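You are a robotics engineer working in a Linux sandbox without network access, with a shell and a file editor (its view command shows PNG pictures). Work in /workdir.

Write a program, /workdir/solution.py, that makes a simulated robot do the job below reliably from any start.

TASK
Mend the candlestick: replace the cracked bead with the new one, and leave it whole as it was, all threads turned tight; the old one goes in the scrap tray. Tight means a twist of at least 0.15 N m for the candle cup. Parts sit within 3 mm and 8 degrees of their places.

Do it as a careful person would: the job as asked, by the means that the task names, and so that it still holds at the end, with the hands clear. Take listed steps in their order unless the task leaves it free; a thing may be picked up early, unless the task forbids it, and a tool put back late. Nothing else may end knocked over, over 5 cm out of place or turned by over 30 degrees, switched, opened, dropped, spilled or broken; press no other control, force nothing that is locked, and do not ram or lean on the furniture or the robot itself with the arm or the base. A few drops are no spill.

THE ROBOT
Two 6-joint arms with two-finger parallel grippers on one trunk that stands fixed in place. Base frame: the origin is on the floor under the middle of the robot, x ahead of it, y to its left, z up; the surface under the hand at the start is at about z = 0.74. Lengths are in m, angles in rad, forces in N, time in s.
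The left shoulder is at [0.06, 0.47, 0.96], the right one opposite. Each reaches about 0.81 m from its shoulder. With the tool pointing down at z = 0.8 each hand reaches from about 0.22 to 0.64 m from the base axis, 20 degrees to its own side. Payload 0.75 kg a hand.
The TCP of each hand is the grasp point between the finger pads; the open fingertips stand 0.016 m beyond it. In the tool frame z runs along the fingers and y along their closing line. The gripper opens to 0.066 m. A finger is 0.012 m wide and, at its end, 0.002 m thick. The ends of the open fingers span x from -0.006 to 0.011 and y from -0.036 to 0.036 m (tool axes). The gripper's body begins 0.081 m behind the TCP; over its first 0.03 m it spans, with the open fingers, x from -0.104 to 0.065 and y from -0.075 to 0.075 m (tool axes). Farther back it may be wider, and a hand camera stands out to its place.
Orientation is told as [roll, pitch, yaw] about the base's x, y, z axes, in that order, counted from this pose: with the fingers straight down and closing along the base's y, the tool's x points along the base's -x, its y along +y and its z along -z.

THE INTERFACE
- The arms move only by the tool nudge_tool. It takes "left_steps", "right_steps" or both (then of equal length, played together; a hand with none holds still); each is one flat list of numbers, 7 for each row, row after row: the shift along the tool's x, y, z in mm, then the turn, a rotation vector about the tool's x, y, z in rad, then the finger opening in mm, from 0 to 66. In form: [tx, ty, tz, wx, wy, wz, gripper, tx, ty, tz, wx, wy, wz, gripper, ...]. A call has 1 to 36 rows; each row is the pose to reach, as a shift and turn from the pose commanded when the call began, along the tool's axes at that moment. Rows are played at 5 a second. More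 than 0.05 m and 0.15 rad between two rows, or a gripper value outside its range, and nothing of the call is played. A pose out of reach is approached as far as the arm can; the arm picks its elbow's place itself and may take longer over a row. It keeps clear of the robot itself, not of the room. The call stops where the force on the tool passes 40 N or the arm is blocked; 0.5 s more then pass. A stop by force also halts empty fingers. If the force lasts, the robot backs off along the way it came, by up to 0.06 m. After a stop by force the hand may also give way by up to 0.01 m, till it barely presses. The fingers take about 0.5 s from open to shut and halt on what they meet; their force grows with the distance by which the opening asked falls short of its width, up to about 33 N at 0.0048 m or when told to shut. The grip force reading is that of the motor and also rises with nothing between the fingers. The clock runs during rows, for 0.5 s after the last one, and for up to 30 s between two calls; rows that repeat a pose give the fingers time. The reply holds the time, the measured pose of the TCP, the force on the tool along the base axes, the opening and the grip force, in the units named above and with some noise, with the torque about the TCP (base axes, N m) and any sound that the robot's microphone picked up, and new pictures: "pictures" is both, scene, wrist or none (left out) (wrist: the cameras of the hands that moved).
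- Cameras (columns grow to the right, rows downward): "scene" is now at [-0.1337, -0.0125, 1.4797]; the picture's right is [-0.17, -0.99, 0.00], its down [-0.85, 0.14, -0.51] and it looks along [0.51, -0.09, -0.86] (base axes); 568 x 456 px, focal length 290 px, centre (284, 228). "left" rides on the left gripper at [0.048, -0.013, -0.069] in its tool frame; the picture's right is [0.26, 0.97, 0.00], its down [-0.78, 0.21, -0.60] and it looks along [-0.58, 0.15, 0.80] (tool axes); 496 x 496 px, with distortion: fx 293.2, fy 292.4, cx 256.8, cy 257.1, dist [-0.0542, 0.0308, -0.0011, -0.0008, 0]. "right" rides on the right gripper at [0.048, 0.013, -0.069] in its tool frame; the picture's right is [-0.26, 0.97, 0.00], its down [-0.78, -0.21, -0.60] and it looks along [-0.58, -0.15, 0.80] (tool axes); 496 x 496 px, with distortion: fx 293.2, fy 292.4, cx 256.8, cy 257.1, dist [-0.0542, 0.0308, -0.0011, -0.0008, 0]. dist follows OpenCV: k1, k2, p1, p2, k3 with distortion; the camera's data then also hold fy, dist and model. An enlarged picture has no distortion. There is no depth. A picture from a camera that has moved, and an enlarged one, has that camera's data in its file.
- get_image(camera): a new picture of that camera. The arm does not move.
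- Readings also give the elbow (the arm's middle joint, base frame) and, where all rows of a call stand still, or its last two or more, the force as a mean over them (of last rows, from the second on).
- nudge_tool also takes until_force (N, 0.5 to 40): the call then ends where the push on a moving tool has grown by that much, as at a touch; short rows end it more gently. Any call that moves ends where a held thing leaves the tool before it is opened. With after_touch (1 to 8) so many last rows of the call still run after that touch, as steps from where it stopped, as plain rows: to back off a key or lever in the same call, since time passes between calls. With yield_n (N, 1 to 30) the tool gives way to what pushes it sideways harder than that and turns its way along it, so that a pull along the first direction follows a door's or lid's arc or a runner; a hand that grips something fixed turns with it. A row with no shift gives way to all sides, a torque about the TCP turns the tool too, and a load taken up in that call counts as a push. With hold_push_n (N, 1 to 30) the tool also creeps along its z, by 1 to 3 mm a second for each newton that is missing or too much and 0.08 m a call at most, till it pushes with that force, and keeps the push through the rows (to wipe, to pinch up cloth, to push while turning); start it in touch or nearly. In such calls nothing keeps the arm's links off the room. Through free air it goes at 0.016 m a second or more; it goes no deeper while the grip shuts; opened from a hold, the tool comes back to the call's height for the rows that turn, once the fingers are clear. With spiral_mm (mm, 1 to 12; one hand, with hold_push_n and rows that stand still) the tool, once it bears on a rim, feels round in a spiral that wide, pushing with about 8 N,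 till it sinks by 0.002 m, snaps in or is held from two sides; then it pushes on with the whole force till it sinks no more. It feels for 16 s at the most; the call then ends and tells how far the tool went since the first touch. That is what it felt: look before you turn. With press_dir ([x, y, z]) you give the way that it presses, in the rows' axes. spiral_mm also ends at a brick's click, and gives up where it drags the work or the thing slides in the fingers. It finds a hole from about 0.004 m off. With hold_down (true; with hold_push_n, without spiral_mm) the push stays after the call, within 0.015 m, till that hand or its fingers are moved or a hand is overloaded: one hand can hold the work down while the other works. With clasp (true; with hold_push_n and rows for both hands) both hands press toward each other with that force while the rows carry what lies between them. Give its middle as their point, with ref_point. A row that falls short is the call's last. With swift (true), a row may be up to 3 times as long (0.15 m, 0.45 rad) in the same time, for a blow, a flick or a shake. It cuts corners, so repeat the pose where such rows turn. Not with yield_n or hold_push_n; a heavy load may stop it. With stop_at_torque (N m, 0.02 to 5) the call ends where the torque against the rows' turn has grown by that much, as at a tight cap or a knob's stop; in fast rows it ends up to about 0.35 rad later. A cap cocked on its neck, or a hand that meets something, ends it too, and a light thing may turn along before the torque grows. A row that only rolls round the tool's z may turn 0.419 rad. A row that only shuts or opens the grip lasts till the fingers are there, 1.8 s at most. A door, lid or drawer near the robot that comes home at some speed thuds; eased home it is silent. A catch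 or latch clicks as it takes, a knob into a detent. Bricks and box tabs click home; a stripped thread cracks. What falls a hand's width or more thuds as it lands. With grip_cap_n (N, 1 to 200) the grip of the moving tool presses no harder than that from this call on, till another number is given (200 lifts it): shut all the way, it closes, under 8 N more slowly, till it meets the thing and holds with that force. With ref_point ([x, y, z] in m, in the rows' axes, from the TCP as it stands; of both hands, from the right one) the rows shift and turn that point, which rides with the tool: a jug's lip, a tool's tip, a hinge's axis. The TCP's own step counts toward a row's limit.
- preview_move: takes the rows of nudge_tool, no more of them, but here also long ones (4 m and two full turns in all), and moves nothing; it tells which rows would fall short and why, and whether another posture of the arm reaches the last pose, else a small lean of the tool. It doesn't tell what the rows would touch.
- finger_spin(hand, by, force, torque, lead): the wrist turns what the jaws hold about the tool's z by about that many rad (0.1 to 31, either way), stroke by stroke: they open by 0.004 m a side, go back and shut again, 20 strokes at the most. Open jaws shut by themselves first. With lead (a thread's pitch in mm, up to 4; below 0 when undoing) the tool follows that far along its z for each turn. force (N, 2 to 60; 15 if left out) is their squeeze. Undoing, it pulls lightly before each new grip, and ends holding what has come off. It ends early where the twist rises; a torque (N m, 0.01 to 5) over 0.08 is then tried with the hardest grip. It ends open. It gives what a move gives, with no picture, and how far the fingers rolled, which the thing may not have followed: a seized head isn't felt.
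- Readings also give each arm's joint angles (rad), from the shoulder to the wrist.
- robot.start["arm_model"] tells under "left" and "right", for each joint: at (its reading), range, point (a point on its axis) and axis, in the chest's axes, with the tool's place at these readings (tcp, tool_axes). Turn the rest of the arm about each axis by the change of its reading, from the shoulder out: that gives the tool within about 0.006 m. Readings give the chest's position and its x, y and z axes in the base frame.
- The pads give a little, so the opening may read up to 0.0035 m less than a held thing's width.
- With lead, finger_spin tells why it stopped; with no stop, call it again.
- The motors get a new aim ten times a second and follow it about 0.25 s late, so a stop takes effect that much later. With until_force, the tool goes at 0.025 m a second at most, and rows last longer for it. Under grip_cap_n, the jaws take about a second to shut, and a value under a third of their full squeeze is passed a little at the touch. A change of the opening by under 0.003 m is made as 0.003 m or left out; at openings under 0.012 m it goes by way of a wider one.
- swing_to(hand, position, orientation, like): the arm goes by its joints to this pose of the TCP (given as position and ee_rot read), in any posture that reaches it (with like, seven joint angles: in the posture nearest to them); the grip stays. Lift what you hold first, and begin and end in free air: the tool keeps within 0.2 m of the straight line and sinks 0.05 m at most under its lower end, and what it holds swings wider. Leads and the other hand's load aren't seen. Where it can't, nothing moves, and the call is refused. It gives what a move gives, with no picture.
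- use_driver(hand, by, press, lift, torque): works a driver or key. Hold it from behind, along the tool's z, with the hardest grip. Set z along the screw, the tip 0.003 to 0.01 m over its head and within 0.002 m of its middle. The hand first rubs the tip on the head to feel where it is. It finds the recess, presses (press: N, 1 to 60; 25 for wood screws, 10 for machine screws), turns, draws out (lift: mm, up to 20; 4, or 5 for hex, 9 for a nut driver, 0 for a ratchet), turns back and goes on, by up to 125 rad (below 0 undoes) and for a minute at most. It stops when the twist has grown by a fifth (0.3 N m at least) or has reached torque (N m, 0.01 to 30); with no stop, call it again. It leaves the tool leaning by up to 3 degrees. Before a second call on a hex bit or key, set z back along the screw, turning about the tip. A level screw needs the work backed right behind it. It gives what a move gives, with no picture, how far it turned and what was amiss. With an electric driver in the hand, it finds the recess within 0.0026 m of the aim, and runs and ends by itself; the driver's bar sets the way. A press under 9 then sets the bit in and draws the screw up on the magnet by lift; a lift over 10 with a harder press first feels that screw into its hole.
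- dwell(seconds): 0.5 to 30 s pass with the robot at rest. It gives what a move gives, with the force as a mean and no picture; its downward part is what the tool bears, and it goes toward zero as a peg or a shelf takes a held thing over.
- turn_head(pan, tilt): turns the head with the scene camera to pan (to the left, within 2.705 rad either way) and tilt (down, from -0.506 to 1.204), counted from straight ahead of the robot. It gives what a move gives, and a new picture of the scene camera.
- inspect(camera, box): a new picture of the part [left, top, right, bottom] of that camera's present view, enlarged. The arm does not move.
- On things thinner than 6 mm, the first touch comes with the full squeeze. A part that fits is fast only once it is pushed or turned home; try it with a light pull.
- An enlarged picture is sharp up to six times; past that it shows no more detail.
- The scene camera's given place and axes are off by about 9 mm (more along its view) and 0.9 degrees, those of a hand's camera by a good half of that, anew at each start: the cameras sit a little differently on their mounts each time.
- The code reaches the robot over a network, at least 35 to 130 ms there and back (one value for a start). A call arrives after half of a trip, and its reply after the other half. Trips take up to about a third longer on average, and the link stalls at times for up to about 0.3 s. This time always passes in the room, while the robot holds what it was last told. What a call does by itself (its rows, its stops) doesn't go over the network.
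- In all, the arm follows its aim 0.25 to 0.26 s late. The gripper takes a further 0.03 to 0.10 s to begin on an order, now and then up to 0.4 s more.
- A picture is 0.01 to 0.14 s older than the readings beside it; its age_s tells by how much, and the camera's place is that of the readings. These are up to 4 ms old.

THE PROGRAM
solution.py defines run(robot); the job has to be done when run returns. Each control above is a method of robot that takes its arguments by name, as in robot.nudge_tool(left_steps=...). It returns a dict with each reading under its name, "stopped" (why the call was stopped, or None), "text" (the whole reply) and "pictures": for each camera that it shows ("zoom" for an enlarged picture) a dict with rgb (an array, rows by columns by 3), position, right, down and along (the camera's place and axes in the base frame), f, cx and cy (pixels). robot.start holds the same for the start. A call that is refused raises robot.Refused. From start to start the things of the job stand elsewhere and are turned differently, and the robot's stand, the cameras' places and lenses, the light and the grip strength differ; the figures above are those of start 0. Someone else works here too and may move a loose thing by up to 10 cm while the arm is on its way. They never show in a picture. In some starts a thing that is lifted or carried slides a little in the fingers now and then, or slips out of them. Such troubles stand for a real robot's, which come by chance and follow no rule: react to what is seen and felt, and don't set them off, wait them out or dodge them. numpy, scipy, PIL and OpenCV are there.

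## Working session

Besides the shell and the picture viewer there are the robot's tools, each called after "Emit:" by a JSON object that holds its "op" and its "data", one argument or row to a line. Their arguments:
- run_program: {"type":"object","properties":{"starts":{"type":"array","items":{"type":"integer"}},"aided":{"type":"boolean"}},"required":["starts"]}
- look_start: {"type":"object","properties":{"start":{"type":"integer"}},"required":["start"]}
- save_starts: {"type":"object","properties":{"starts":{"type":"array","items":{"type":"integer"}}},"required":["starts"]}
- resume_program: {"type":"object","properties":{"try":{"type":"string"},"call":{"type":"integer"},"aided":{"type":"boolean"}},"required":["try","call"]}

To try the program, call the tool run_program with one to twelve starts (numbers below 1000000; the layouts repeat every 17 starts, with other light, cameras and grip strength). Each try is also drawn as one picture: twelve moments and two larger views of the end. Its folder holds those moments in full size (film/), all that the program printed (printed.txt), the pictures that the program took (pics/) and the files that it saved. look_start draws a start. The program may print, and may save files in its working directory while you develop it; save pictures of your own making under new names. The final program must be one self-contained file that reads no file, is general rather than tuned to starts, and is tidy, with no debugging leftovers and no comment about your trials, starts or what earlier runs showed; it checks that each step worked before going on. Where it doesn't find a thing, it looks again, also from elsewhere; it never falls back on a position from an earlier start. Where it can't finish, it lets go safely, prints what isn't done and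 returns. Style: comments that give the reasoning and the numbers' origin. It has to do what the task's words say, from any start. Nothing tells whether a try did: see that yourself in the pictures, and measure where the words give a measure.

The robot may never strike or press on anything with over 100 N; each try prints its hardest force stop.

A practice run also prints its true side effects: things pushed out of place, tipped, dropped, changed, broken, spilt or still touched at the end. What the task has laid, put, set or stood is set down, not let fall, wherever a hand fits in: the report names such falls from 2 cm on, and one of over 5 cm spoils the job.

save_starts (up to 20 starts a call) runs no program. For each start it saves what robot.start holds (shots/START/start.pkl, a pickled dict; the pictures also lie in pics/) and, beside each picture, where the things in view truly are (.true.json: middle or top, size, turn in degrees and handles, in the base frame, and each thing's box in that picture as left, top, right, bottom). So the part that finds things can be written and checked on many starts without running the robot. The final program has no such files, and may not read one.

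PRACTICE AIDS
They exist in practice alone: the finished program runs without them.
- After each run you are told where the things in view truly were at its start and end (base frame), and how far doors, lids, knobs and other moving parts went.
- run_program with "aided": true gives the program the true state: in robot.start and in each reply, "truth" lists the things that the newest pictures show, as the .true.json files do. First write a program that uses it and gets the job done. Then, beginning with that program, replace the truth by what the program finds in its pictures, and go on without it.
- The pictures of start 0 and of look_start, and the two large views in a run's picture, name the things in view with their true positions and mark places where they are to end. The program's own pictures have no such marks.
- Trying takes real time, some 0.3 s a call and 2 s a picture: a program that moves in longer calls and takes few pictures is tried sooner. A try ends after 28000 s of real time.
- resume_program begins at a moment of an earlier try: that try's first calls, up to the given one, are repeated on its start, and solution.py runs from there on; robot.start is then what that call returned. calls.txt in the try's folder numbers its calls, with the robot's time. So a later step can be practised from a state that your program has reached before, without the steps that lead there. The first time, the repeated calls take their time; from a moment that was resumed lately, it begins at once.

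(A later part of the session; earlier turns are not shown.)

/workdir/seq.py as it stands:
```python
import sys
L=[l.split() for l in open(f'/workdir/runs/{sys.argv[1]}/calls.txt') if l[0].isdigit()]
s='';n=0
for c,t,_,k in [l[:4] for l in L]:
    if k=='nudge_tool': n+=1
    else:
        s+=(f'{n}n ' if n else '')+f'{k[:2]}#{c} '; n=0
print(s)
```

Emit:
{"op": "run_program", "data": {
  "starts": [2014,2006,2013,2021,2010,2016]
}}

```text
start 2014: the program ran to its end; ended at 876 s after 621 calls; force stops 0; side effects: none; picture: runs/060_start2014/film.png
truly, at the start (base frame, m): silver stem middle [0.48, -0.098, 0.791], turned -90.0 degrees; new bead middle [0.442, 0.056, 0.765], turned 45.0 degrees; drip pan middle [0.48, -0.098, 0.855], turned -90.0 degrees; candle cup middle [0.48, -0.098, 0.873], turned -90.0 degrees; cracked bead middle [0.48, -0.098, 0.828], turned -90.0 degrees; candle scrap top [0.54, -0.278, 0.756], turned -90.0 degrees; candlestick foot middle [0.48, -0.098, 0.808], turned -90.0 degrees; repair board middle [0.48, -0.098, 0.75], turned -90.0 degrees; scrap tray middle [0.54, -0.278, 0.766], turned -90.0 degrees
truly, at the end (base frame, m): silver stem middle [0.48, -0.099, 0.791], turned -96.0 degrees; gilt collar middle [0.48, -0.099, 0.81], turned -97.0 degrees; new bead middle [0.48, -0.099, 0.828], turned 54.0 degrees; gilt collar middle [0.48, -0.099, 0.845], turned -99.0 degrees; drip pan middle [0.48, -0.099, 0.855], turned -100.0 degrees; candle cup middle [0.48, -0.099, 0.873], turned -140.0 degrees; cracked bead middle [0.544, -0.275, 0.769], turned -126.0 degrees; candle scrap top [0.54, -0.278, 0.756], turned -90.0 degrees; scrap tray middle [0.54, -0.278, 0.766], turned -90.0 degrees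; candlestick foot middle [0.48, -0.099, 0.808], turned -96.0 degrees; repair board middle [0.48, -0.098, 0.75], turned -90.0 degrees
The candlestick is mended, and the cracked bead lies in the scrap tray.

start 2006: the program ran to its end; ended at 1192 s after 759 calls; force stops 0; side effects: none; picture: runs/060_start2006/film.png
truly, at the start (base frame, m): silver stem middle [0.48, -0.048, 0.791], turned -90.0 degrees; new bead middle [0.475, 0.061, 0.765], turned -132.0 degrees; drip pan middle [0.48, -0.048, 0.855], turned -90.0 degrees; candle cup middle [0.48, -0.048, 0.873], turned -90.0 degrees; cracked bead middle [0.48, -0.048, 0.828], turned -90.0 degrees; candle scrap top [0.54, -0.228, 0.756], turned -90.0 degrees; candlestick foot middle [0.48, -0.048, 0.808], turned -90.0 degrees; repair board middle [0.48, -0.048, 0.75], turned -90.0 degrees; scrap tray middle [0.54, -0.228, 0.766], turned -90.0 degrees
truly, at the end (base frame, m): silver stem middle [0.48, -0.05, 0.791], turned -98.0 degrees; gilt collar middle [0.48, -0.05, 0.81], turned -100.0 degrees; new bead middle [0.48, -0.05, 0.828], turned 161.0 degrees; gilt collar middle [0.48, -0.05, 0.845], turned -102.0 degrees; drip pan middle [0.48, -0.05, 0.855], turned -104.0 degrees; candle cup middle [0.48, -0.049, 0.873], turned 103.0 degrees; cracked bead middle [0.542, -0.228, 0.769], turned -125.0 degrees; candle scrap top [0.54, -0.228, 0.756], turned -90.0 degrees; scrap tray middle [0.54, -0.228, 0.766], turned -90.0 degrees
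The candlestick is mended, and the cracked bead lies in the scrap tray.

start 2013: the program ran to its end; ended at 910 s after 617 calls; force stops 0; side effects: none; picture: runs/060_start2013/film.png
truly, at the start (base frame, m): silver stem middle [0.33, -0.098, 0.791], turned -90.0 degrees; gilt collar middle [0.33, -0.098, 0.81], turned -90.0 degrees; new bead middle [0.418, 0.018, 0.765], turned 95.0 degrees; drip pan middle [0.33, -0.098, 0.855], turned -90.0 degrees; candle cup middle [0.33, -0.098, 0.873], turned -90.0 degrees; cracked bead middle [0.33, -0.098, 0.828], turned -90.0 degrees; candle scrap top [0.39, -0.278, 0.756], turned -90.0 degrees; scrap tray middle [0.39, -0.278, 0.766], turned -90.0 degrees; candlestick foot middle [0.33, -0.098, 0.808], turned -90.0 degrees; repair board middle [0.33, -0.098, 0.75], turned -90.0 degrees; candlestick leaflet middle [0.681, -0.019, 0.873], turned -85.0 degrees
truly, at the end (base frame, m): silver stem middle [0.329, -0.096, 0.791], turned -97.0 degrees; gilt collar middle [0.329, -0.096, 0.81], turned -98.0 degrees; new bead middle [0.329, -0.097, 0.828], turned 81.0 degrees; drip pan middle [0.329, -0.097, 0.855], turned -101.0 degrees; candle cup middle [0.329, -0.096, 0.873], turned -106.0 degrees; cracked bead middle [0.386, -0.279, 0.769], turned -145.0 degrees; candle scrap top [0.39, -0.277, 0.756], turned -90.0 degrees; scrap tray middle [0.39, -0.277, 0.766], turned -90.0 degrees; candlestick foot middle [0.329, -0.096, 0.808], turned -97.0 degrees; repair board middle [0.33, -0.097, 0.75], turned -90.0 degrees; nail brush middle [0.662, 0.6, 0.917], turned -90.0 degrees
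The candlestick is mended, and the cracked bead lies in the scrap tray.

start 2021: the program ran to its end; ended at 1180 s after 759 calls; force stops 0; side effects: none; picture: runs/060_start2021/film.png
truly, at the start (base frame, m): silver stem middle [0.48, -0.048, 0.791], turned -90.0 degrees; gilt collar middle [0.48, -0.048, 0.81], turned -90.0 degrees; new bead middle [0.519, 0.15, 0.765], turned 60.0 degrees; drip pan middle [0.48, -0.048, 0.855], turned -90.0 degrees; candle cup middle [0.48, -0.048, 0.873], turned -90.0 degrees; cracked bead middle [0.48, -0.048, 0.828], turned -90.0 degrees; candle scrap top [0.54, -0.228, 0.756], turned -90.0 degrees; candlestick foot middle [0.48, -0.048, 0.808], turned -90.0 degrees; repair board middle [0.48, -0.048, 0.75], turned -90.0 degrees; scrap tray middle [0.54, -0.228, 0.766], turned -90.0 degrees
truly, at the end (base frame, m): silver stem middle [0.48, -0.05, 0.791], turned -97.0 degrees; gilt collar middle [0.48, -0.05, 0.81], turned -98.0 degrees; new bead middle [0.48, -0.05, 0.828], turned 66.0 degrees; gilt collar middle [0.48, -0.05, 0.845], turned -99.0 degrees; drip pan middle [0.48, -0.05, 0.855], turned -100.0 degrees; candle cup middle [0.48, -0.049, 0.873], turned 97.0 degrees; cracked bead middle [0.54, -0.226, 0.769], turned -125.0 degrees; candle scrap top [0.54, -0.228, 0.756], turned -90.0 degrees; scrap tray middle [0.54, -0.228, 0.766], turned -90.0 degrees; candlestick foot middle [0.48, -0.049, 0.808], turned -96.0 degrees
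The candlestick is mended, and the cracked bead lies in the scrap tray.

start 2010: the program ran to its end; ended at 872 s after 629 calls; force stops 0; side effects: none; picture: runs/060_start2010/film.png
truly, at the start (base frame, m): silver stem middle [0.38, -0.098, 0.791], turned -90.0 degrees; gilt collar middle [0.38, -0.098, 0.81], turned -90.0 degrees; new bead middle [0.413, -0.009, 0.765], turned -179.0 degrees; drip pan middle [0.38, -0.098, 0.855], turned -90.0 degrees; candle cup middle [0.38, -0.098, 0.873], turned -90.0 degrees; cracked bead middle [0.38, -0.098, 0.828], turned -90.0 degrees; candle scrap top [0.44, -0.278, 0.756], turned -90.0 degrees; candlestick foot middle [0.38, -0.098, 0.808], turned -90.0 degrees; repair board middle [0.38, -0.098, 0.75], turned -90.0 degrees; scrap tray middle [0.44, -0.278, 0.766], turned -90.0 degrees; candlestick leaflet middle [0.723, -0.015, 0.873], turned -75.0 degrees
truly, at the end (base frame, m): silver stem middle [0.38, -0.097, 0.791], turned -99.0 degrees; gilt collar middle [0.38, -0.097, 0.81], turned -100.0 degrees; new bead middle [0.379, -0.098, 0.828], turned -171.0 degrees; drip pan middle [0.379, -0.098, 0.855], turned -103.0 degrees; candle cup middle [0.38, -0.097, 0.873], turned -124.0 degrees; cracked bead middle [0.439, -0.277, 0.769], turned -145.0 degrees; candle scrap top [0.44, -0.277, 0.756], turned -90.0 degrees; scrap tray middle [0.44, -0.277, 0.766], turned -90.0 degrees; candlestick foot middle [0.38, -0.097, 0.808], turned -98.0 degrees; repair board middle [0.38, -0.097, 0.75], turned -90.0 degrees
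The candlestick is mended, and the cracked bead lies in the scrap tray.

start 2016: the program ran to its end; ended at 919 s after 605 calls; force stops 0; side effects: none; picture: runs/060_start2016/film.png
truly, at the start (base frame, m): silver stem middle [0.43, -0.048, 0.791], turned -90.0 degrees; gilt collar middle [0.43, -0.048, 0.81], turned -90.0 degrees; new bead middle [0.544, 0.083, 0.765], turned 160.0 degrees; drip pan middle [0.43, -0.048, 0.855], turned -90.0 degrees; candle cup middle [0.43, -0.048, 0.873], turned -90.0 degrees; cracked bead middle [0.43, -0.048, 0.828], turned -90.0 degrees; candle scrap top [0.49, -0.228, 0.756], turned -90.0 degrees; candlestick foot middle [0.43, -0.048, 0.808], turned -90.0 degrees; scrap tray middle [0.49, -0.228, 0.766], turned -90.0 degrees; repair board middle [0.43, -0.048, 0.75], turned -90.0 degrees
truly, at the end (base frame, m): silver stem middle [0.432, -0.05, 0.791], turned -93.0 degrees; gilt collar middle [0.432, -0.05, 0.81], turned -94.0 degrees; new bead middle [0.432, -0.05, 0.828], turned 136.0 degrees; gilt collar middle [0.432, -0.05, 0.845], turned -96.0 degrees; drip pan middle [0.432, -0.05, 0.855], turned -97.0 degrees; candle cup middle [0.431, -0.05, 0.873], turned -102.0 degrees; cracked bead middle [0.492, -0.229, 0.769], turned -143.0 degrees; candle scrap top [0.491, -0.229, 0.756], turned -90.0 degrees; scrap tray middle [0.491, -0.229, 0.766], turned -90.0 degrees; candlestick foot middle [0.431, -0.05, 0.808], turned -92.0 degrees; repair board middle [0.431, -0.049, 0.75], turned -90.0 degrees
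The candlestick is mended, and the cracked bead lies in the scrap tray.
```

```bash
cd /workdir; cat > endpics.py <<'E'
import sys, cv2, numpy as np, glob
tiles=[]
for d in sorted(glob.glob(f'runs/{sys.argv[1]}_start*')):
    im=cv2.imread(d+'/film.png'); h=im.shape[0]
    pics=sorted(glob.glob(d+'/pics/*_left.png'), key=lambda p:int(p.split('/')[-1].split('_')[0]))
    t=cv2.resize(cv2.imread(pics[-1]),(400,400)); cv2.putText(t,d[9:],(5,20),0,0.6,(0,255,255),2); tiles.append(t)
while len(tiles)%3: tiles.append(np.zeros_like(tiles[0]))
cv2.imwrite('m.png',np.vstack([np.hstack(tiles[i:i+3]) for i in range(0,len(tiles),3)]))
E
python3 endpics.py 060; for d in runs/060_start*; do echo $d $(grep -c inspect $d/calls.txt) $(grep -c swing_to $d/calls.txt); done; for s in 3003 3012 3015 3008 3021 3022; do echo -n "$((s%17)) "; done
```

```text
runs/060_start2006 3 2
runs/060_start2010 3 2
runs/060_start2013 3 2
runs/060_start2014 3 2
runs/060_start2016 4 2
runs/060_start2021 3 2
11 3 6 16 12 13 
```

View /workdir/m.png

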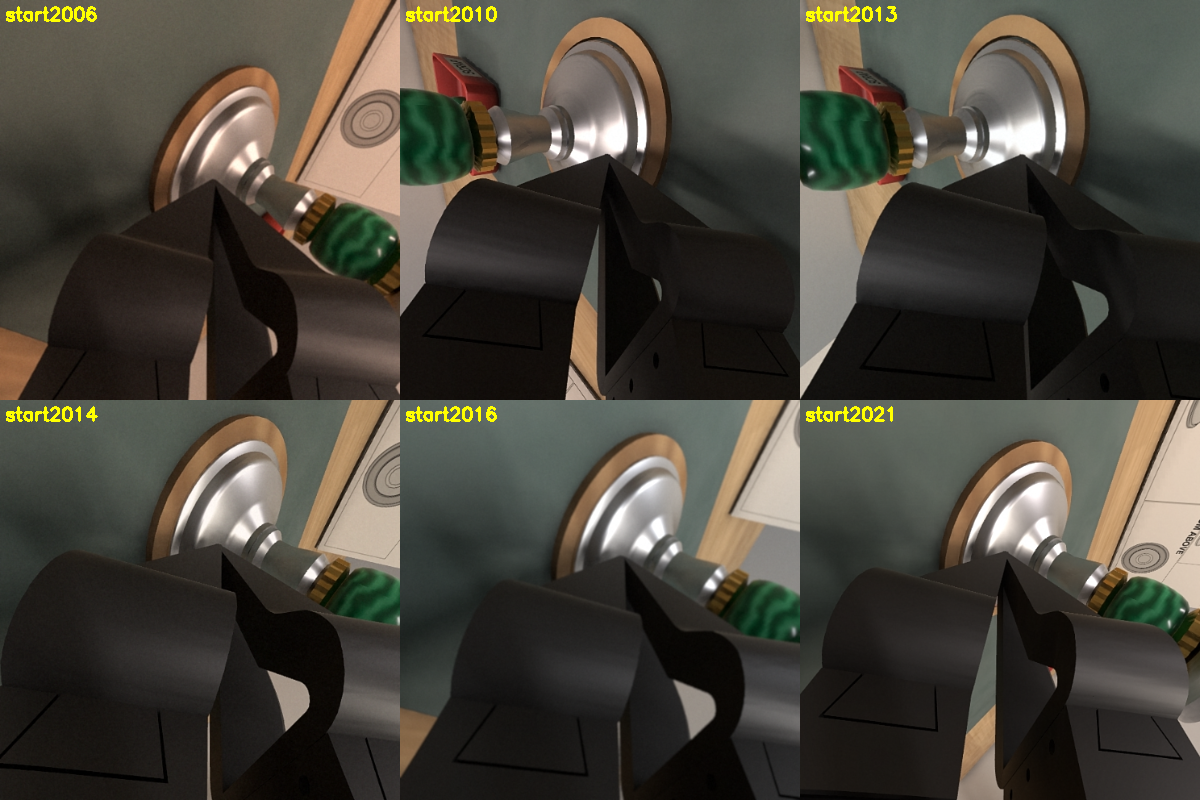

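Emit:
{"op": "run_program", "data": {
  "starts": [3003,3012,3015,3008,3021,3022]
}}

```text
start 3003: the program ran to its end; ended at 866 s after 622 calls; force stops 0; side effects: none; picture: runs/061_start3003/film.png
truly, at the start (base frame, m): silver stem middle [0.38, -0.048, 0.791], turned -90.0 degrees; gilt collar middle [0.38, -0.048, 0.81], turned -90.0 degrees; new bead middle [0.497, 0.063, 0.765], turned -29.0 degrees; drip pan middle [0.38, -0.048, 0.855], turned -90.0 degrees; candle cup middle [0.38, -0.048, 0.873], turned -90.0 degrees; cracked bead middle [0.38, -0.048, 0.828], turned -90.0 degrees; candle scrap top [0.44, -0.228, 0.756], turned -90.0 degrees; candlestick foot middle [0.38, -0.048, 0.808], turned -90.0 degrees; repair board middle [0.38, -0.048, 0.75], turned -90.0 degrees; scrap tray middle [0.44, -0.228, 0.766], turned -90.0 degrees
truly, at the end (base frame, m): silver stem middle [0.379, -0.048, 0.791], turned -99.0 degrees; gilt collar middle [0.379, -0.048, 0.81], turned -100.0 degrees; new bead middle [0.379, -0.048, 0.828], turned -57.0 degrees; gilt collar middle [0.379, -0.048, 0.845], turned -103.0 degrees; drip pan middle [0.379, -0.048, 0.855], turned -104.0 degrees; candle cup middle [0.379, -0.047, 0.873], turned -128.0 degrees; cracked bead middle [0.439, -0.228, 0.769], turned -145.0 degrees; candle scrap top [0.44, -0.228, 0.756], turned -90.0 degrees; scrap tray middle [0.44, -0.228, 0.766], turned -90.0 degrees; candlestick foot middle [0.379, -0.047, 0.808], turned -98.0 degrees; repair board middle [0.38, -0.047, 0.75], turned -90.0 degrees
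The candlestick is mended, and the cracked bead lies in the scrap tray.

start 3012: the program ran to its end; ended at 1158 s after 752 calls; force stops 0; side effects: none; picture: runs/061_start3012/film.png
truly, at the start (base frame, m): silver stem middle [0.48, -0.048, 0.791], turned -90.0 degrees; gilt collar middle [0.48, -0.048, 0.81], turned -90.0 degrees; new bead middle [0.486, 0.093, 0.765], turned 168.0 degrees; drip pan middle [0.48, -0.048, 0.855], turned -90.0 degrees; candle cup middle [0.48, -0.048, 0.873], turned -90.0 degrees; cracked bead middle [0.48, -0.048, 0.828], turned -90.0 degrees; candle scrap top [0.54, -0.228, 0.756], turned -90.0 degrees; scrap tray middle [0.54, -0.228, 0.766], turned -90.0 degrees; candlestick foot middle [0.48, -0.048, 0.808], turned -90.0 degrees; repair board middle [0.48, -0.048, 0.75], turned -90.0 degrees
truly, at the end (base frame, m): silver stem middle [0.48, -0.051, 0.791], turned -96.0 degrees; gilt collar middle [0.48, -0.051, 0.81], turned -97.0 degrees; new bead middle [0.48, -0.051, 0.828], turned 107.0 degrees; gilt collar middle [0.48, -0.051, 0.845], turned -101.0 degrees; drip pan middle [0.48, -0.051, 0.855], turned -57.0 degrees; candle cup middle [0.48, -0.051, 0.873], turned 117.0 degrees; cracked bead middle [0.542, -0.231, 0.769], turned -146.0 degrees; candle scrap top [0.54, -0.23, 0.756], turned -90.0 degrees; scrap tray middle [0.54, -0.23, 0.766], turned -90.0 degrees
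The candlestick is mended, and the cracked bead lies in the scrap tray.

start 3015: the program ran to its end; ended at 917 s after 638 calls; force stops 0; side effects: none; picture: runs/061_start3015/film.png
truly, at the start (base frame, m): silver stem middle [0.48, -0.098, 0.791], turned -90.0 degrees; new bead middle [0.538, 0.005, 0.765], turned -144.0 degrees; drip pan middle [0.48, -0.098, 0.855], turned -90.0 degrees; candle cup middle [0.48, -0.098, 0.873], turned -90.0 degrees; candle scrap top [0.54, -0.278, 0.756], turned -90.0 degrees; scrap tray middle [0.54, -0.278, 0.766], turned -90.0 degrees; candlestick foot middle [0.48, -0.098, 0.808], turned -90.0 degrees; repair board middle [0.48, -0.098, 0.75], turned -90.0 degrees
truly, at the end (base frame, m): silver stem middle [0.48, -0.098, 0.791], turned -99.0 degrees; gilt collar middle [0.48, -0.098, 0.81], turned -100.0 degrees; new bead middle [0.48, -0.099, 0.828], turned 146.0 degrees; gilt collar middle [0.481, -0.099, 0.845], turned -101.0 degrees; drip pan middle [0.481, -0.099, 0.855], turned -102.0 degrees; candle cup middle [0.48, -0.098, 0.873], turned -122.0 degrees; cracked bead middle [0.54, -0.277, 0.769], turned -126.0 degrees; candle scrap top [0.54, -0.277, 0.756], turned -90.0 degrees; scrap tray middle [0.54, -0.277, 0.766], turned -90.0 degrees; candlestick foot middle [0.48, -0.098, 0.808], turned -99.0 degrees; repair board middle [0.48, -0.097, 0.75], turned -90.0 degrees
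The candlestick is mended, and the cracked bead lies in the scrap tray.

start 3008: the program ran to its end; ended at 945 s after 663 calls; force stops 0; side effects: none; picture: runs/061_start3008/film.png
truly, at the start (base frame, m): silver stem middle [0.38, -0.148, 0.791], turned -90.0 degrees; gilt collar middle [0.38, -0.148, 0.81], turned -90.0 degrees; new bead middle [0.355, 0.049, 0.765], turned -90.0 degrees; drip pan middle [0.38, -0.148, 0.855], turned -90.0 degrees; candle cup middle [0.38, -0.148, 0.873], turned -90.0 degrees; cracked bead middle [0.38, -0.148, 0.828], turned -90.0 degrees; candle scrap top [0.44, -0.328, 0.756], turned -90.0 degrees; scrap tray middle [0.44, -0.328, 0.766], turned -90.0 degrees; candlestick foot middle [0.38, -0.148, 0.808], turned -90.0 degrees; repair board middle [0.38, -0.148, 0.75], turned -90.0 degrees
truly, at the end (base frame, m): silver stem middle [0.379, -0.147, 0.791], turned -98.0 degrees; gilt collar middle [0.379, -0.147, 0.81], turned -100.0 degrees; new bead middle [0.379, -0.148, 0.828], turned -119.0 degrees; drip pan middle [0.379, -0.148, 0.855], turned -104.0 degrees; candle cup middle [0.379, -0.147, 0.873], turned -72.0 degrees; cracked bead middle [0.438, -0.325, 0.769], turned -126.0 degrees; candle scrap top [0.44, -0.328, 0.756], turned -90.0 degrees; scrap tray middle [0.44, -0.328, 0.766], turned -90.0 degrees; candlestick foot middle [0.379, -0.147, 0.808], turned -98.0 degrees; repair board middle [0.38, -0.148, 0.75], turned -90.0 degrees
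The candlestick is mended, and the cracked bead lies in the scrap tray.

start 3021: the program ran to its end; ended at 907 s after 634 calls; force stops 0; side effects: none; picture: runs/061_start3021/film.png
truly, at the start (base frame, m): silver stem middle [0.38, -0.098, 0.791], turned -90.0 degrees; gilt collar middle [0.38, -0.098, 0.81], turned -90.0 degrees; new bead middle [0.421, -0.005, 0.765], turned 66.0 degrees; drip pan middle [0.38, -0.098, 0.855], turned -90.0 degrees; candle cup middle [0.38, -0.098, 0.873], turned -90.0 degrees; cracked bead middle [0.38, -0.098, 0.828], turned -90.0 degrees; candle scrap top [0.44, -0.278, 0.756], turned -90.0 degrees; candlestick foot middle [0.38, -0.098, 0.808], turned -90.0 degrees; repair board middle [0.38, -0.098, 0.75], turned -90.0 degrees; scrap tray middle [0.44, -0.278, 0.766], turned -90.0 degrees; candlestick leaflet middle [0.711, -0.069, 0.873], turned -100.0 degrees
truly, at the end (base frame, m): silver stem middle [0.379, -0.098, 0.791], turned -101.0 degrees; gilt collar middle [0.379, -0.098, 0.81], turned -103.0 degrees; new bead middle [0.379, -0.099, 0.828], turned 42.0 degrees; drip pan middle [0.379, -0.099, 0.855], turned -107.0 degrees; candle cup middle [0.379, -0.098, 0.873], turned -124.0 degrees; cracked bead middle [0.439, -0.276, 0.769], turned -144.0 degrees; candle scrap top [0.44, -0.278, 0.756], turned -90.0 degrees; scrap tray middle [0.44, -0.278, 0.766], turned -90.0 degrees; candlestick foot middle [0.379, -0.098, 0.808], turned -100.0 degrees; repair board middle [0.38, -0.098, 0.75], turned -90.0 degrees
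The candlestick is mended, and the cracked bead lies in the scrap tray.

start 3022: the program ran to its end; ended at 916 s after 600 calls; force stops 0; side effects: none; picture: runs/061_start3022/film.png
truly, at the start (base frame, m): silver stem middle [0.43, -0.048, 0.791], turned -90.0 degrees; gilt collar middle [0.43, -0.048, 0.81], turned -90.0 degrees; new bead middle [0.43, 0.123, 0.765], turned -108.0 degrees; drip pan middle [0.43, -0.048, 0.855], turned -90.0 degrees; candle cup middle [0.43, -0.048, 0.873], turned -90.0 degrees; cracked bead middle [0.43, -0.048, 0.828], turned -90.0 degrees; candle scrap top [0.49, -0.228, 0.756], turned -90.0 degrees; candlestick foot middle [0.43, -0.048, 0.808], turned -90.0 degrees; repair board middle [0.43, -0.048, 0.75], turned -90.0 degrees; scrap tray middle [0.49, -0.228, 0.766], turned -90.0 degrees
truly, at the end (base frame, m): silver stem middle [0.431, -0.049, 0.791], turned -91.0 degrees; gilt collar middle [0.431, -0.05, 0.81], turned -92.0 degrees; new bead middle [0.431, -0.05, 0.828], turned -167.0 degrees; gilt collar middle [0.431, -0.05, 0.845], turned -96.0 degrees; drip pan middle [0.431, -0.05, 0.855], turned -96.0 degrees; candle cup middle [0.431, -0.049, 0.873], turned -96.0 degrees; cracked bead middle [0.491, -0.229, 0.769], turned -144.0 degrees; candle scrap top [0.49, -0.228, 0.756], turned -90.0 degrees; scrap tray middle [0.49, -0.228, 0.766], turned -90.0 degrees
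The candlestick is mended, and the cracked bead lies in the scrap tray.
```

```bash
cd /workdir; cmp solution.py final_c.py && echo same; for d in runs/06[01]_start*; do echo $d inspect $(grep -c inspect $d/calls.txt) images $(grep -c get_image $d/calls.txt) scene $(ls $d/pics | grep -c scene.png) swing $(grep -c swing_to $d/calls.txt) "$(cat $d/printed.txt | wc -l)"; done; python3 - <<'E'
import cv2, numpy as np, glob
tiles=[]
for d in sorted(glob.glob('runs/06[01]_start*')):
    pics=sorted(glob.glob(d+'/pics/*_right.png'), key=lambda p:int(p.split('/')[-1].split('_')[0]))
    t=cv2.resize(cv2.imread(pics[-1])[40:400,80:440],(300,300)); cv2.putText(t,d[9:],(5,20),0,0.6,(0,255,255),2); tiles.append(t)
cv2.imwrite('m.png',np.vstack([np.hstack(tiles[i:i+4]) for i in range(0,12,4)]))
E
```

```text
same
runs/060_start2006 inspect 3 images 74 scene 3 swing 2 1
runs/060_start2010 inspect 3 images 74 scene 3 swing 2 1
runs/060_start2013 inspect 3 images 74 scene 3 swing 2 1
runs/060_start2014 inspect 3 images 74 scene 3 swing 2 1
runs/060_start2016 inspect 4 images 75 scene 3 swing 2 1
runs/060_start2021 inspect 3 images 74 scene 3 swing 2 1
runs/061_start3003 inspect 3 images 74 scene 3 swing 2 1
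runs/061_start3008 inspect 4 images 90 scene 3 swing 2 1
runs/061_start3012 inspect 3 images 74 scene 3 swing 2 1
runs/061_start3015 inspect 6 images 78 scene 4 swing 2 1
runs/061_start3021 inspect 6 images 78 scene 4 swing 2 1
runs/061_start3022 inspect 5 images 79 scene 3 swing 4 1
```

View /workdir/m.png

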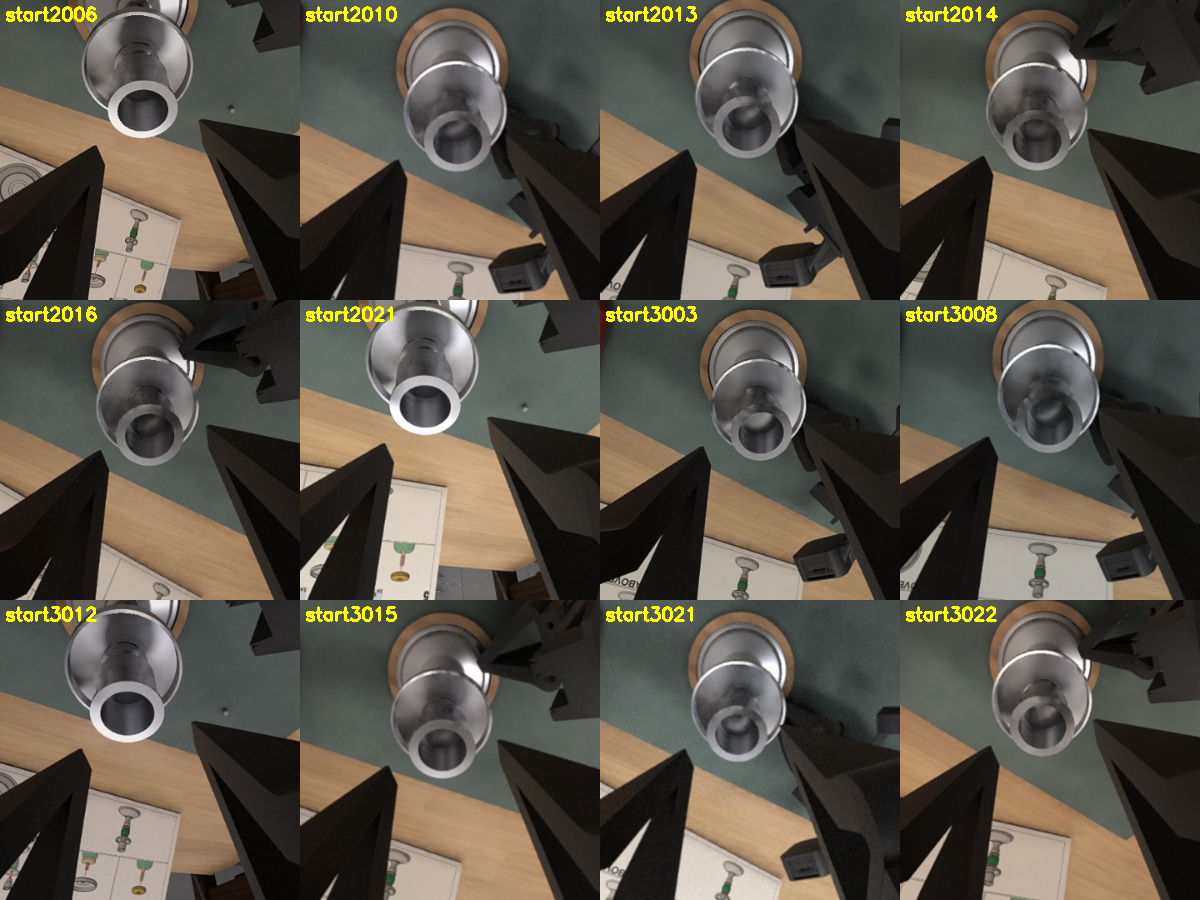

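View /workdir/runs/061_start3008/film.png

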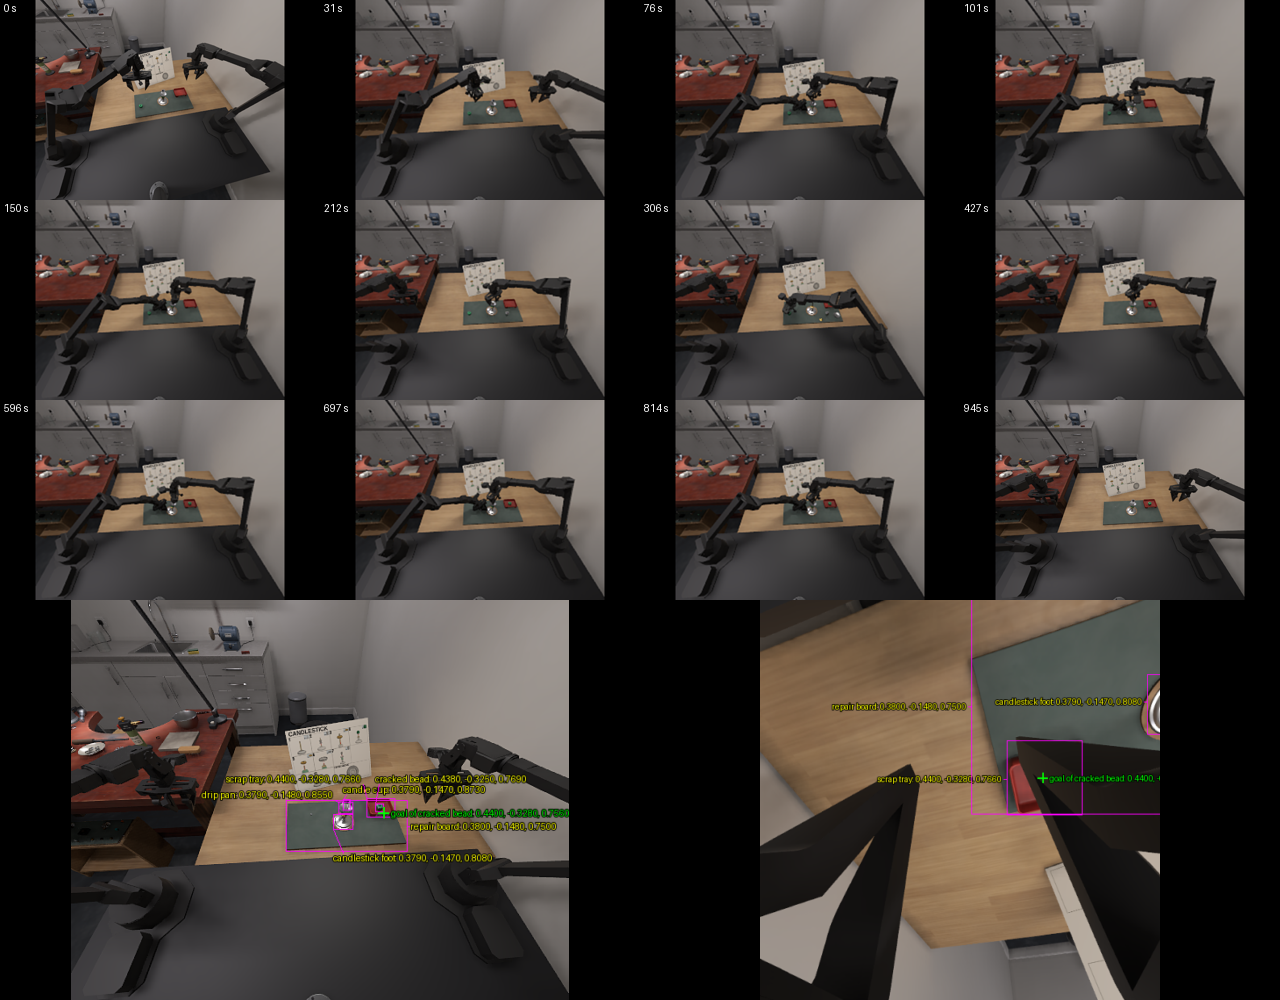

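```bash
cd /workdir; for r in 061_start3003 060_start2016 061_start3008 061_start3015 061_start3021 061_start3022; do echo "== $r"; grep -n "inspect\|swing_to" runs/$r/calls.txt | awk '{printf "%s@%s(%s) ", substr($4,1,3), $1, $2}' | sed 's/@[0-9]*:/@/g'; echo; done; python3 seq.py 061_start3008 | cut -c400-1300; echo; python3 seq.py 061_start3022 | cut -c300-1100; ls runs/061_start3022/pics | grep zoom.png; ls runs/061_start3008/pics | grep zoom.png
```

```text
== 061_start3003
swi@1(1.9) swi@3(4.6) ins@7(7.4) ins@27(45.4) ins@28(50.2) 
== 060_start2016
swi@1(1.7) swi@3(4.4) ins@7(7.1) ins@27(46.3) ins@30(55.9) ins@31(61.9) 
== 061_start3008
swi@1(2.4) swi@3(4.7) ins@7(7.3) ins@27(46.9) ins@28(50.5) ins@249(472.9) 
== 061_start3015
swi@1(1.9) swi@3(4.4) ins@7(7.1) ins@27(45.3) ins@28(48.6) ins@172(342.9) ins@175(349.5) ins@176(352.8) 
== 061_start3021
swi@1(2.4) swi@3(5.1) ins@7(8.0) ins@27(46.1) ins@28(49.6) ins@159(322.6) ins@162(329.1) ins@163(332.8) 
== 061_start3022
swi@1(1.7) swi@3(4.5) ins@7(7.3) ins@27(46.8) ins@28(49.9) swi@222(445.2) ins@227(455.9) ins@228(460.7) swi@274(538.8) 
5 3n ge#149 1n ge#151 3n ge#155 2n ge#158 1n ge#160 3n ge#164 1n ge#166 2n ge#169 1n ge#171 3n ge#175 2n ge#178 1n ge#180 4n ge#185 1n ge#187 2n ge#190 1n ge#192 4n ge#197 2n ge#200 1n ge#202 3n ge#206 1n ge#208 2n ge#211 1n ge#213 2n ge#216 2n ge#219 1n ge#221 4n ge#226 2n ge#229 1n ge#231 4n ge#236 2n ge#239 1n ge#241 1n ge#243 4n ge#248 in#249 1n ge#251 3n ge#255 2n ge#258 1n ge#260 4n ge#265 1n ge#267 2n ge#270 1n ge#272 4n ge#277 1n ge#279 2n ge#282 3n ge#286 1n ge#288 4n ge#293 1n ge#295 1n ge#297 362n ge#660 

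e#126 3n ge#130 2n ge#133 1n ge#135 2n ge#138 3n ge#142 1n ge#144 4n ge#149 3n ge#153 1n ge#155 1n ge#157 3n ge#161 2n ge#164 6n ge#171 2n ge#174 1n ge#176 4n ge#181 1n ge#183 2n ge#186 2n ge#189 4n ge#194 2n ge#197 1n ge#199 3n ge#203 1n ge#205 2n ge#208 1n ge#210 5n ge#216 2n ge#219 2n sw#222 1n ge#224 1n ge#226 in#227 in#228 1n ge#230 2n ge#233 2n ge#236 1n ge#238 5n ge#244 1n ge#246 2n ge#249 1n ge#251 4n ge#256 2n ge#259 1n ge#261 5n ge#267 1n ge#269 2n ge#272 1n sw#274 2n ge#277 2n ge#280 4n ge#285 1n ge#287 1n ge#289 307n ge#597 
008_zoom.png
033_zoom.png
034_zoom.png
268_zoom.png
269_zoom.png
008_zoom.png
033_zoom.png
034_zoom.png
288_zoom.png
```

```bash
cd /workdir; python3 - <<'E'
import cv2, numpy as np, glob
def row(d, lo, hi, n=6):
    pics=sorted([p for p in glob.glob(f'runs/{d}/pics/*.png')], key=lambda p:int(p.split('/')[-1].split('_')[0]))
    pics=[p for p in pics if lo<=int(p.split('/')[-1].split('_')[0])<=hi][:n]
    T=[]
    for p in pics:
        t=cv2.resize(cv2.imread(p),(230,230)); cv2.putText(t,d[9:]+' '+p.split('/')[-1][:-4],(3,14),0,0.42,(0,255,255),1); T.append(t)
    while len(T)<n: T.append(np.zeros((230,230,3),np.uint8))
    return np.hstack(T)
def near(d,k,before,n=6):
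    pics=sorted(int(p.split('/')[-1].split('_')[0]) for p in glob.glob(f'runs/{d}/pics/*.png'))
    i=min(range(len(pics)),key=lambda i:abs(pics[i]-k)); return row(d,pics[i-before],10000,n)
def zoom(d,i): return sorted(int(p.split('/')[-1].split('_')[0]) for p in glob.glob(f'runs/{d}/pics/*zoom.png'))[i]
cv2.imwrite('m.png',np.vstack([near('061_start3022',268,4),near('061_start3022',322,3),near('061_start3008',288,5),near('061_start3015',zoom('061_start3015',3),3),near('061_start3021',zoom('061_start3021',3),3)]))
E
```

```text
(no output)
```

View /workdir/m.png

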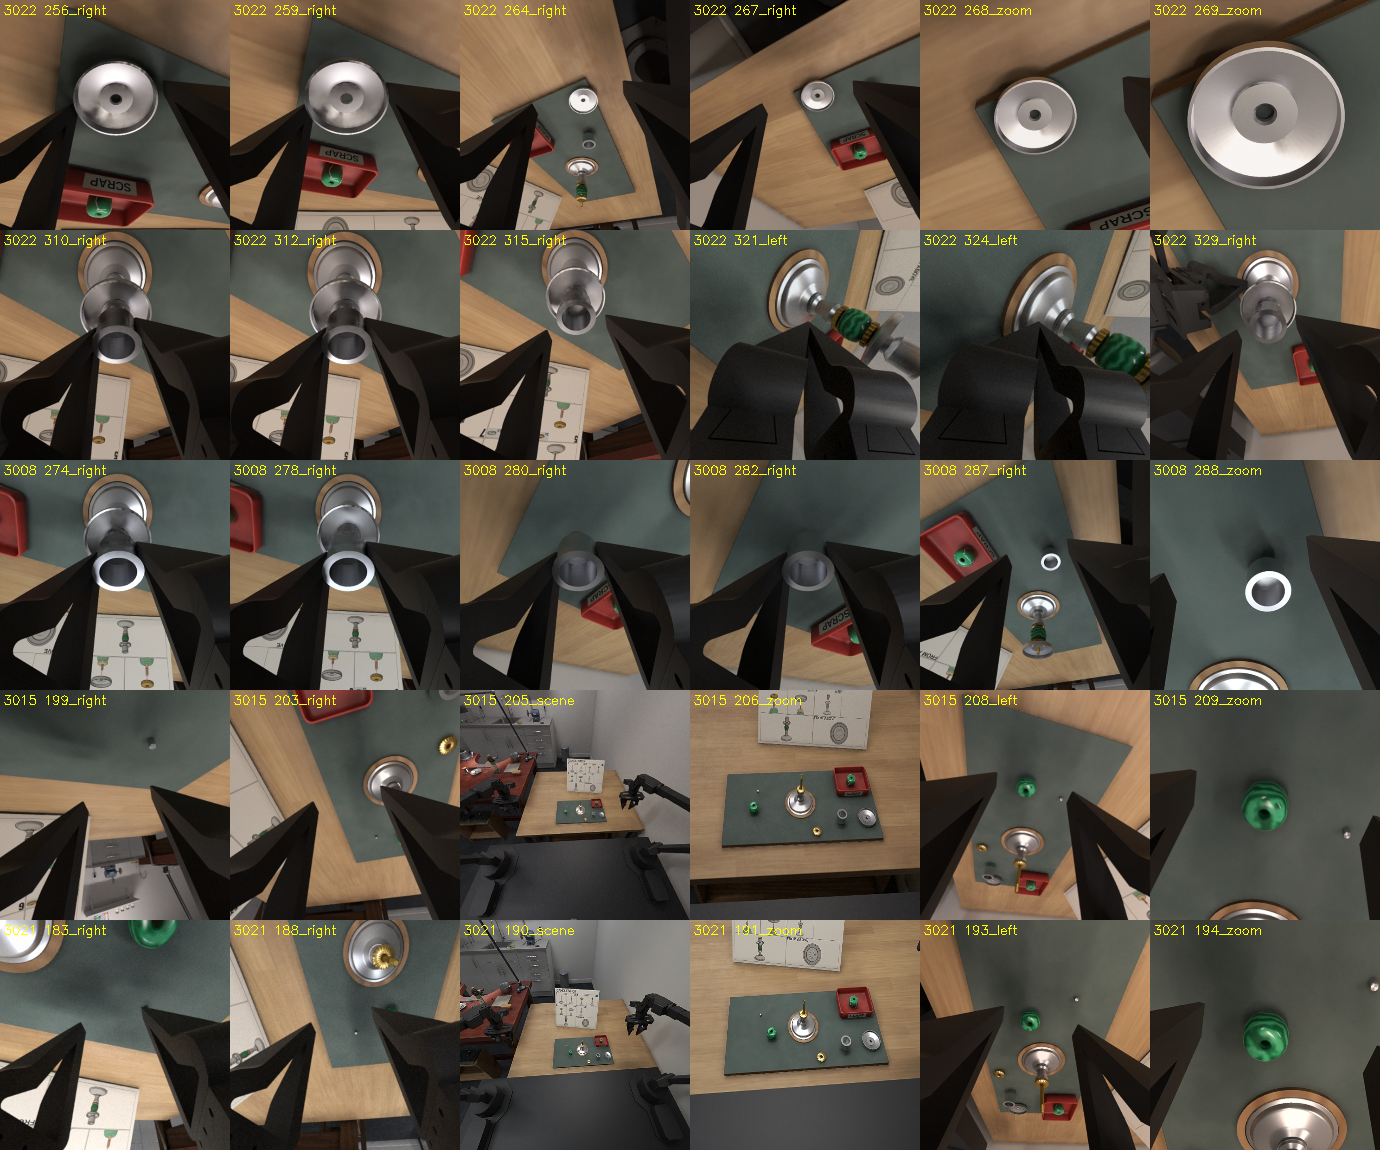

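```bash
cd /workdir; cmp solution.py runs/061_start3022/solution.py && cmp solution.py runs/060_start2014/solution.py && echo "tested file"; grep -n "open(\|truth\|pickle\|imwrite\|print(\|TODO" solution.py | cut -c1-130; awk 'length>120' solution.py | wc -l
```

```text
tested file
342:    The readings differ from the truth by an offset in each joint, by joints that give under the
2049:        print("The candlestick is mended, and the cracked bead lies in the scrap tray.")
2052:        print(f"Stopped, because {reason}. Not done: {'; '.join(job.left_undone()) or 'the last check'}.")
0
```

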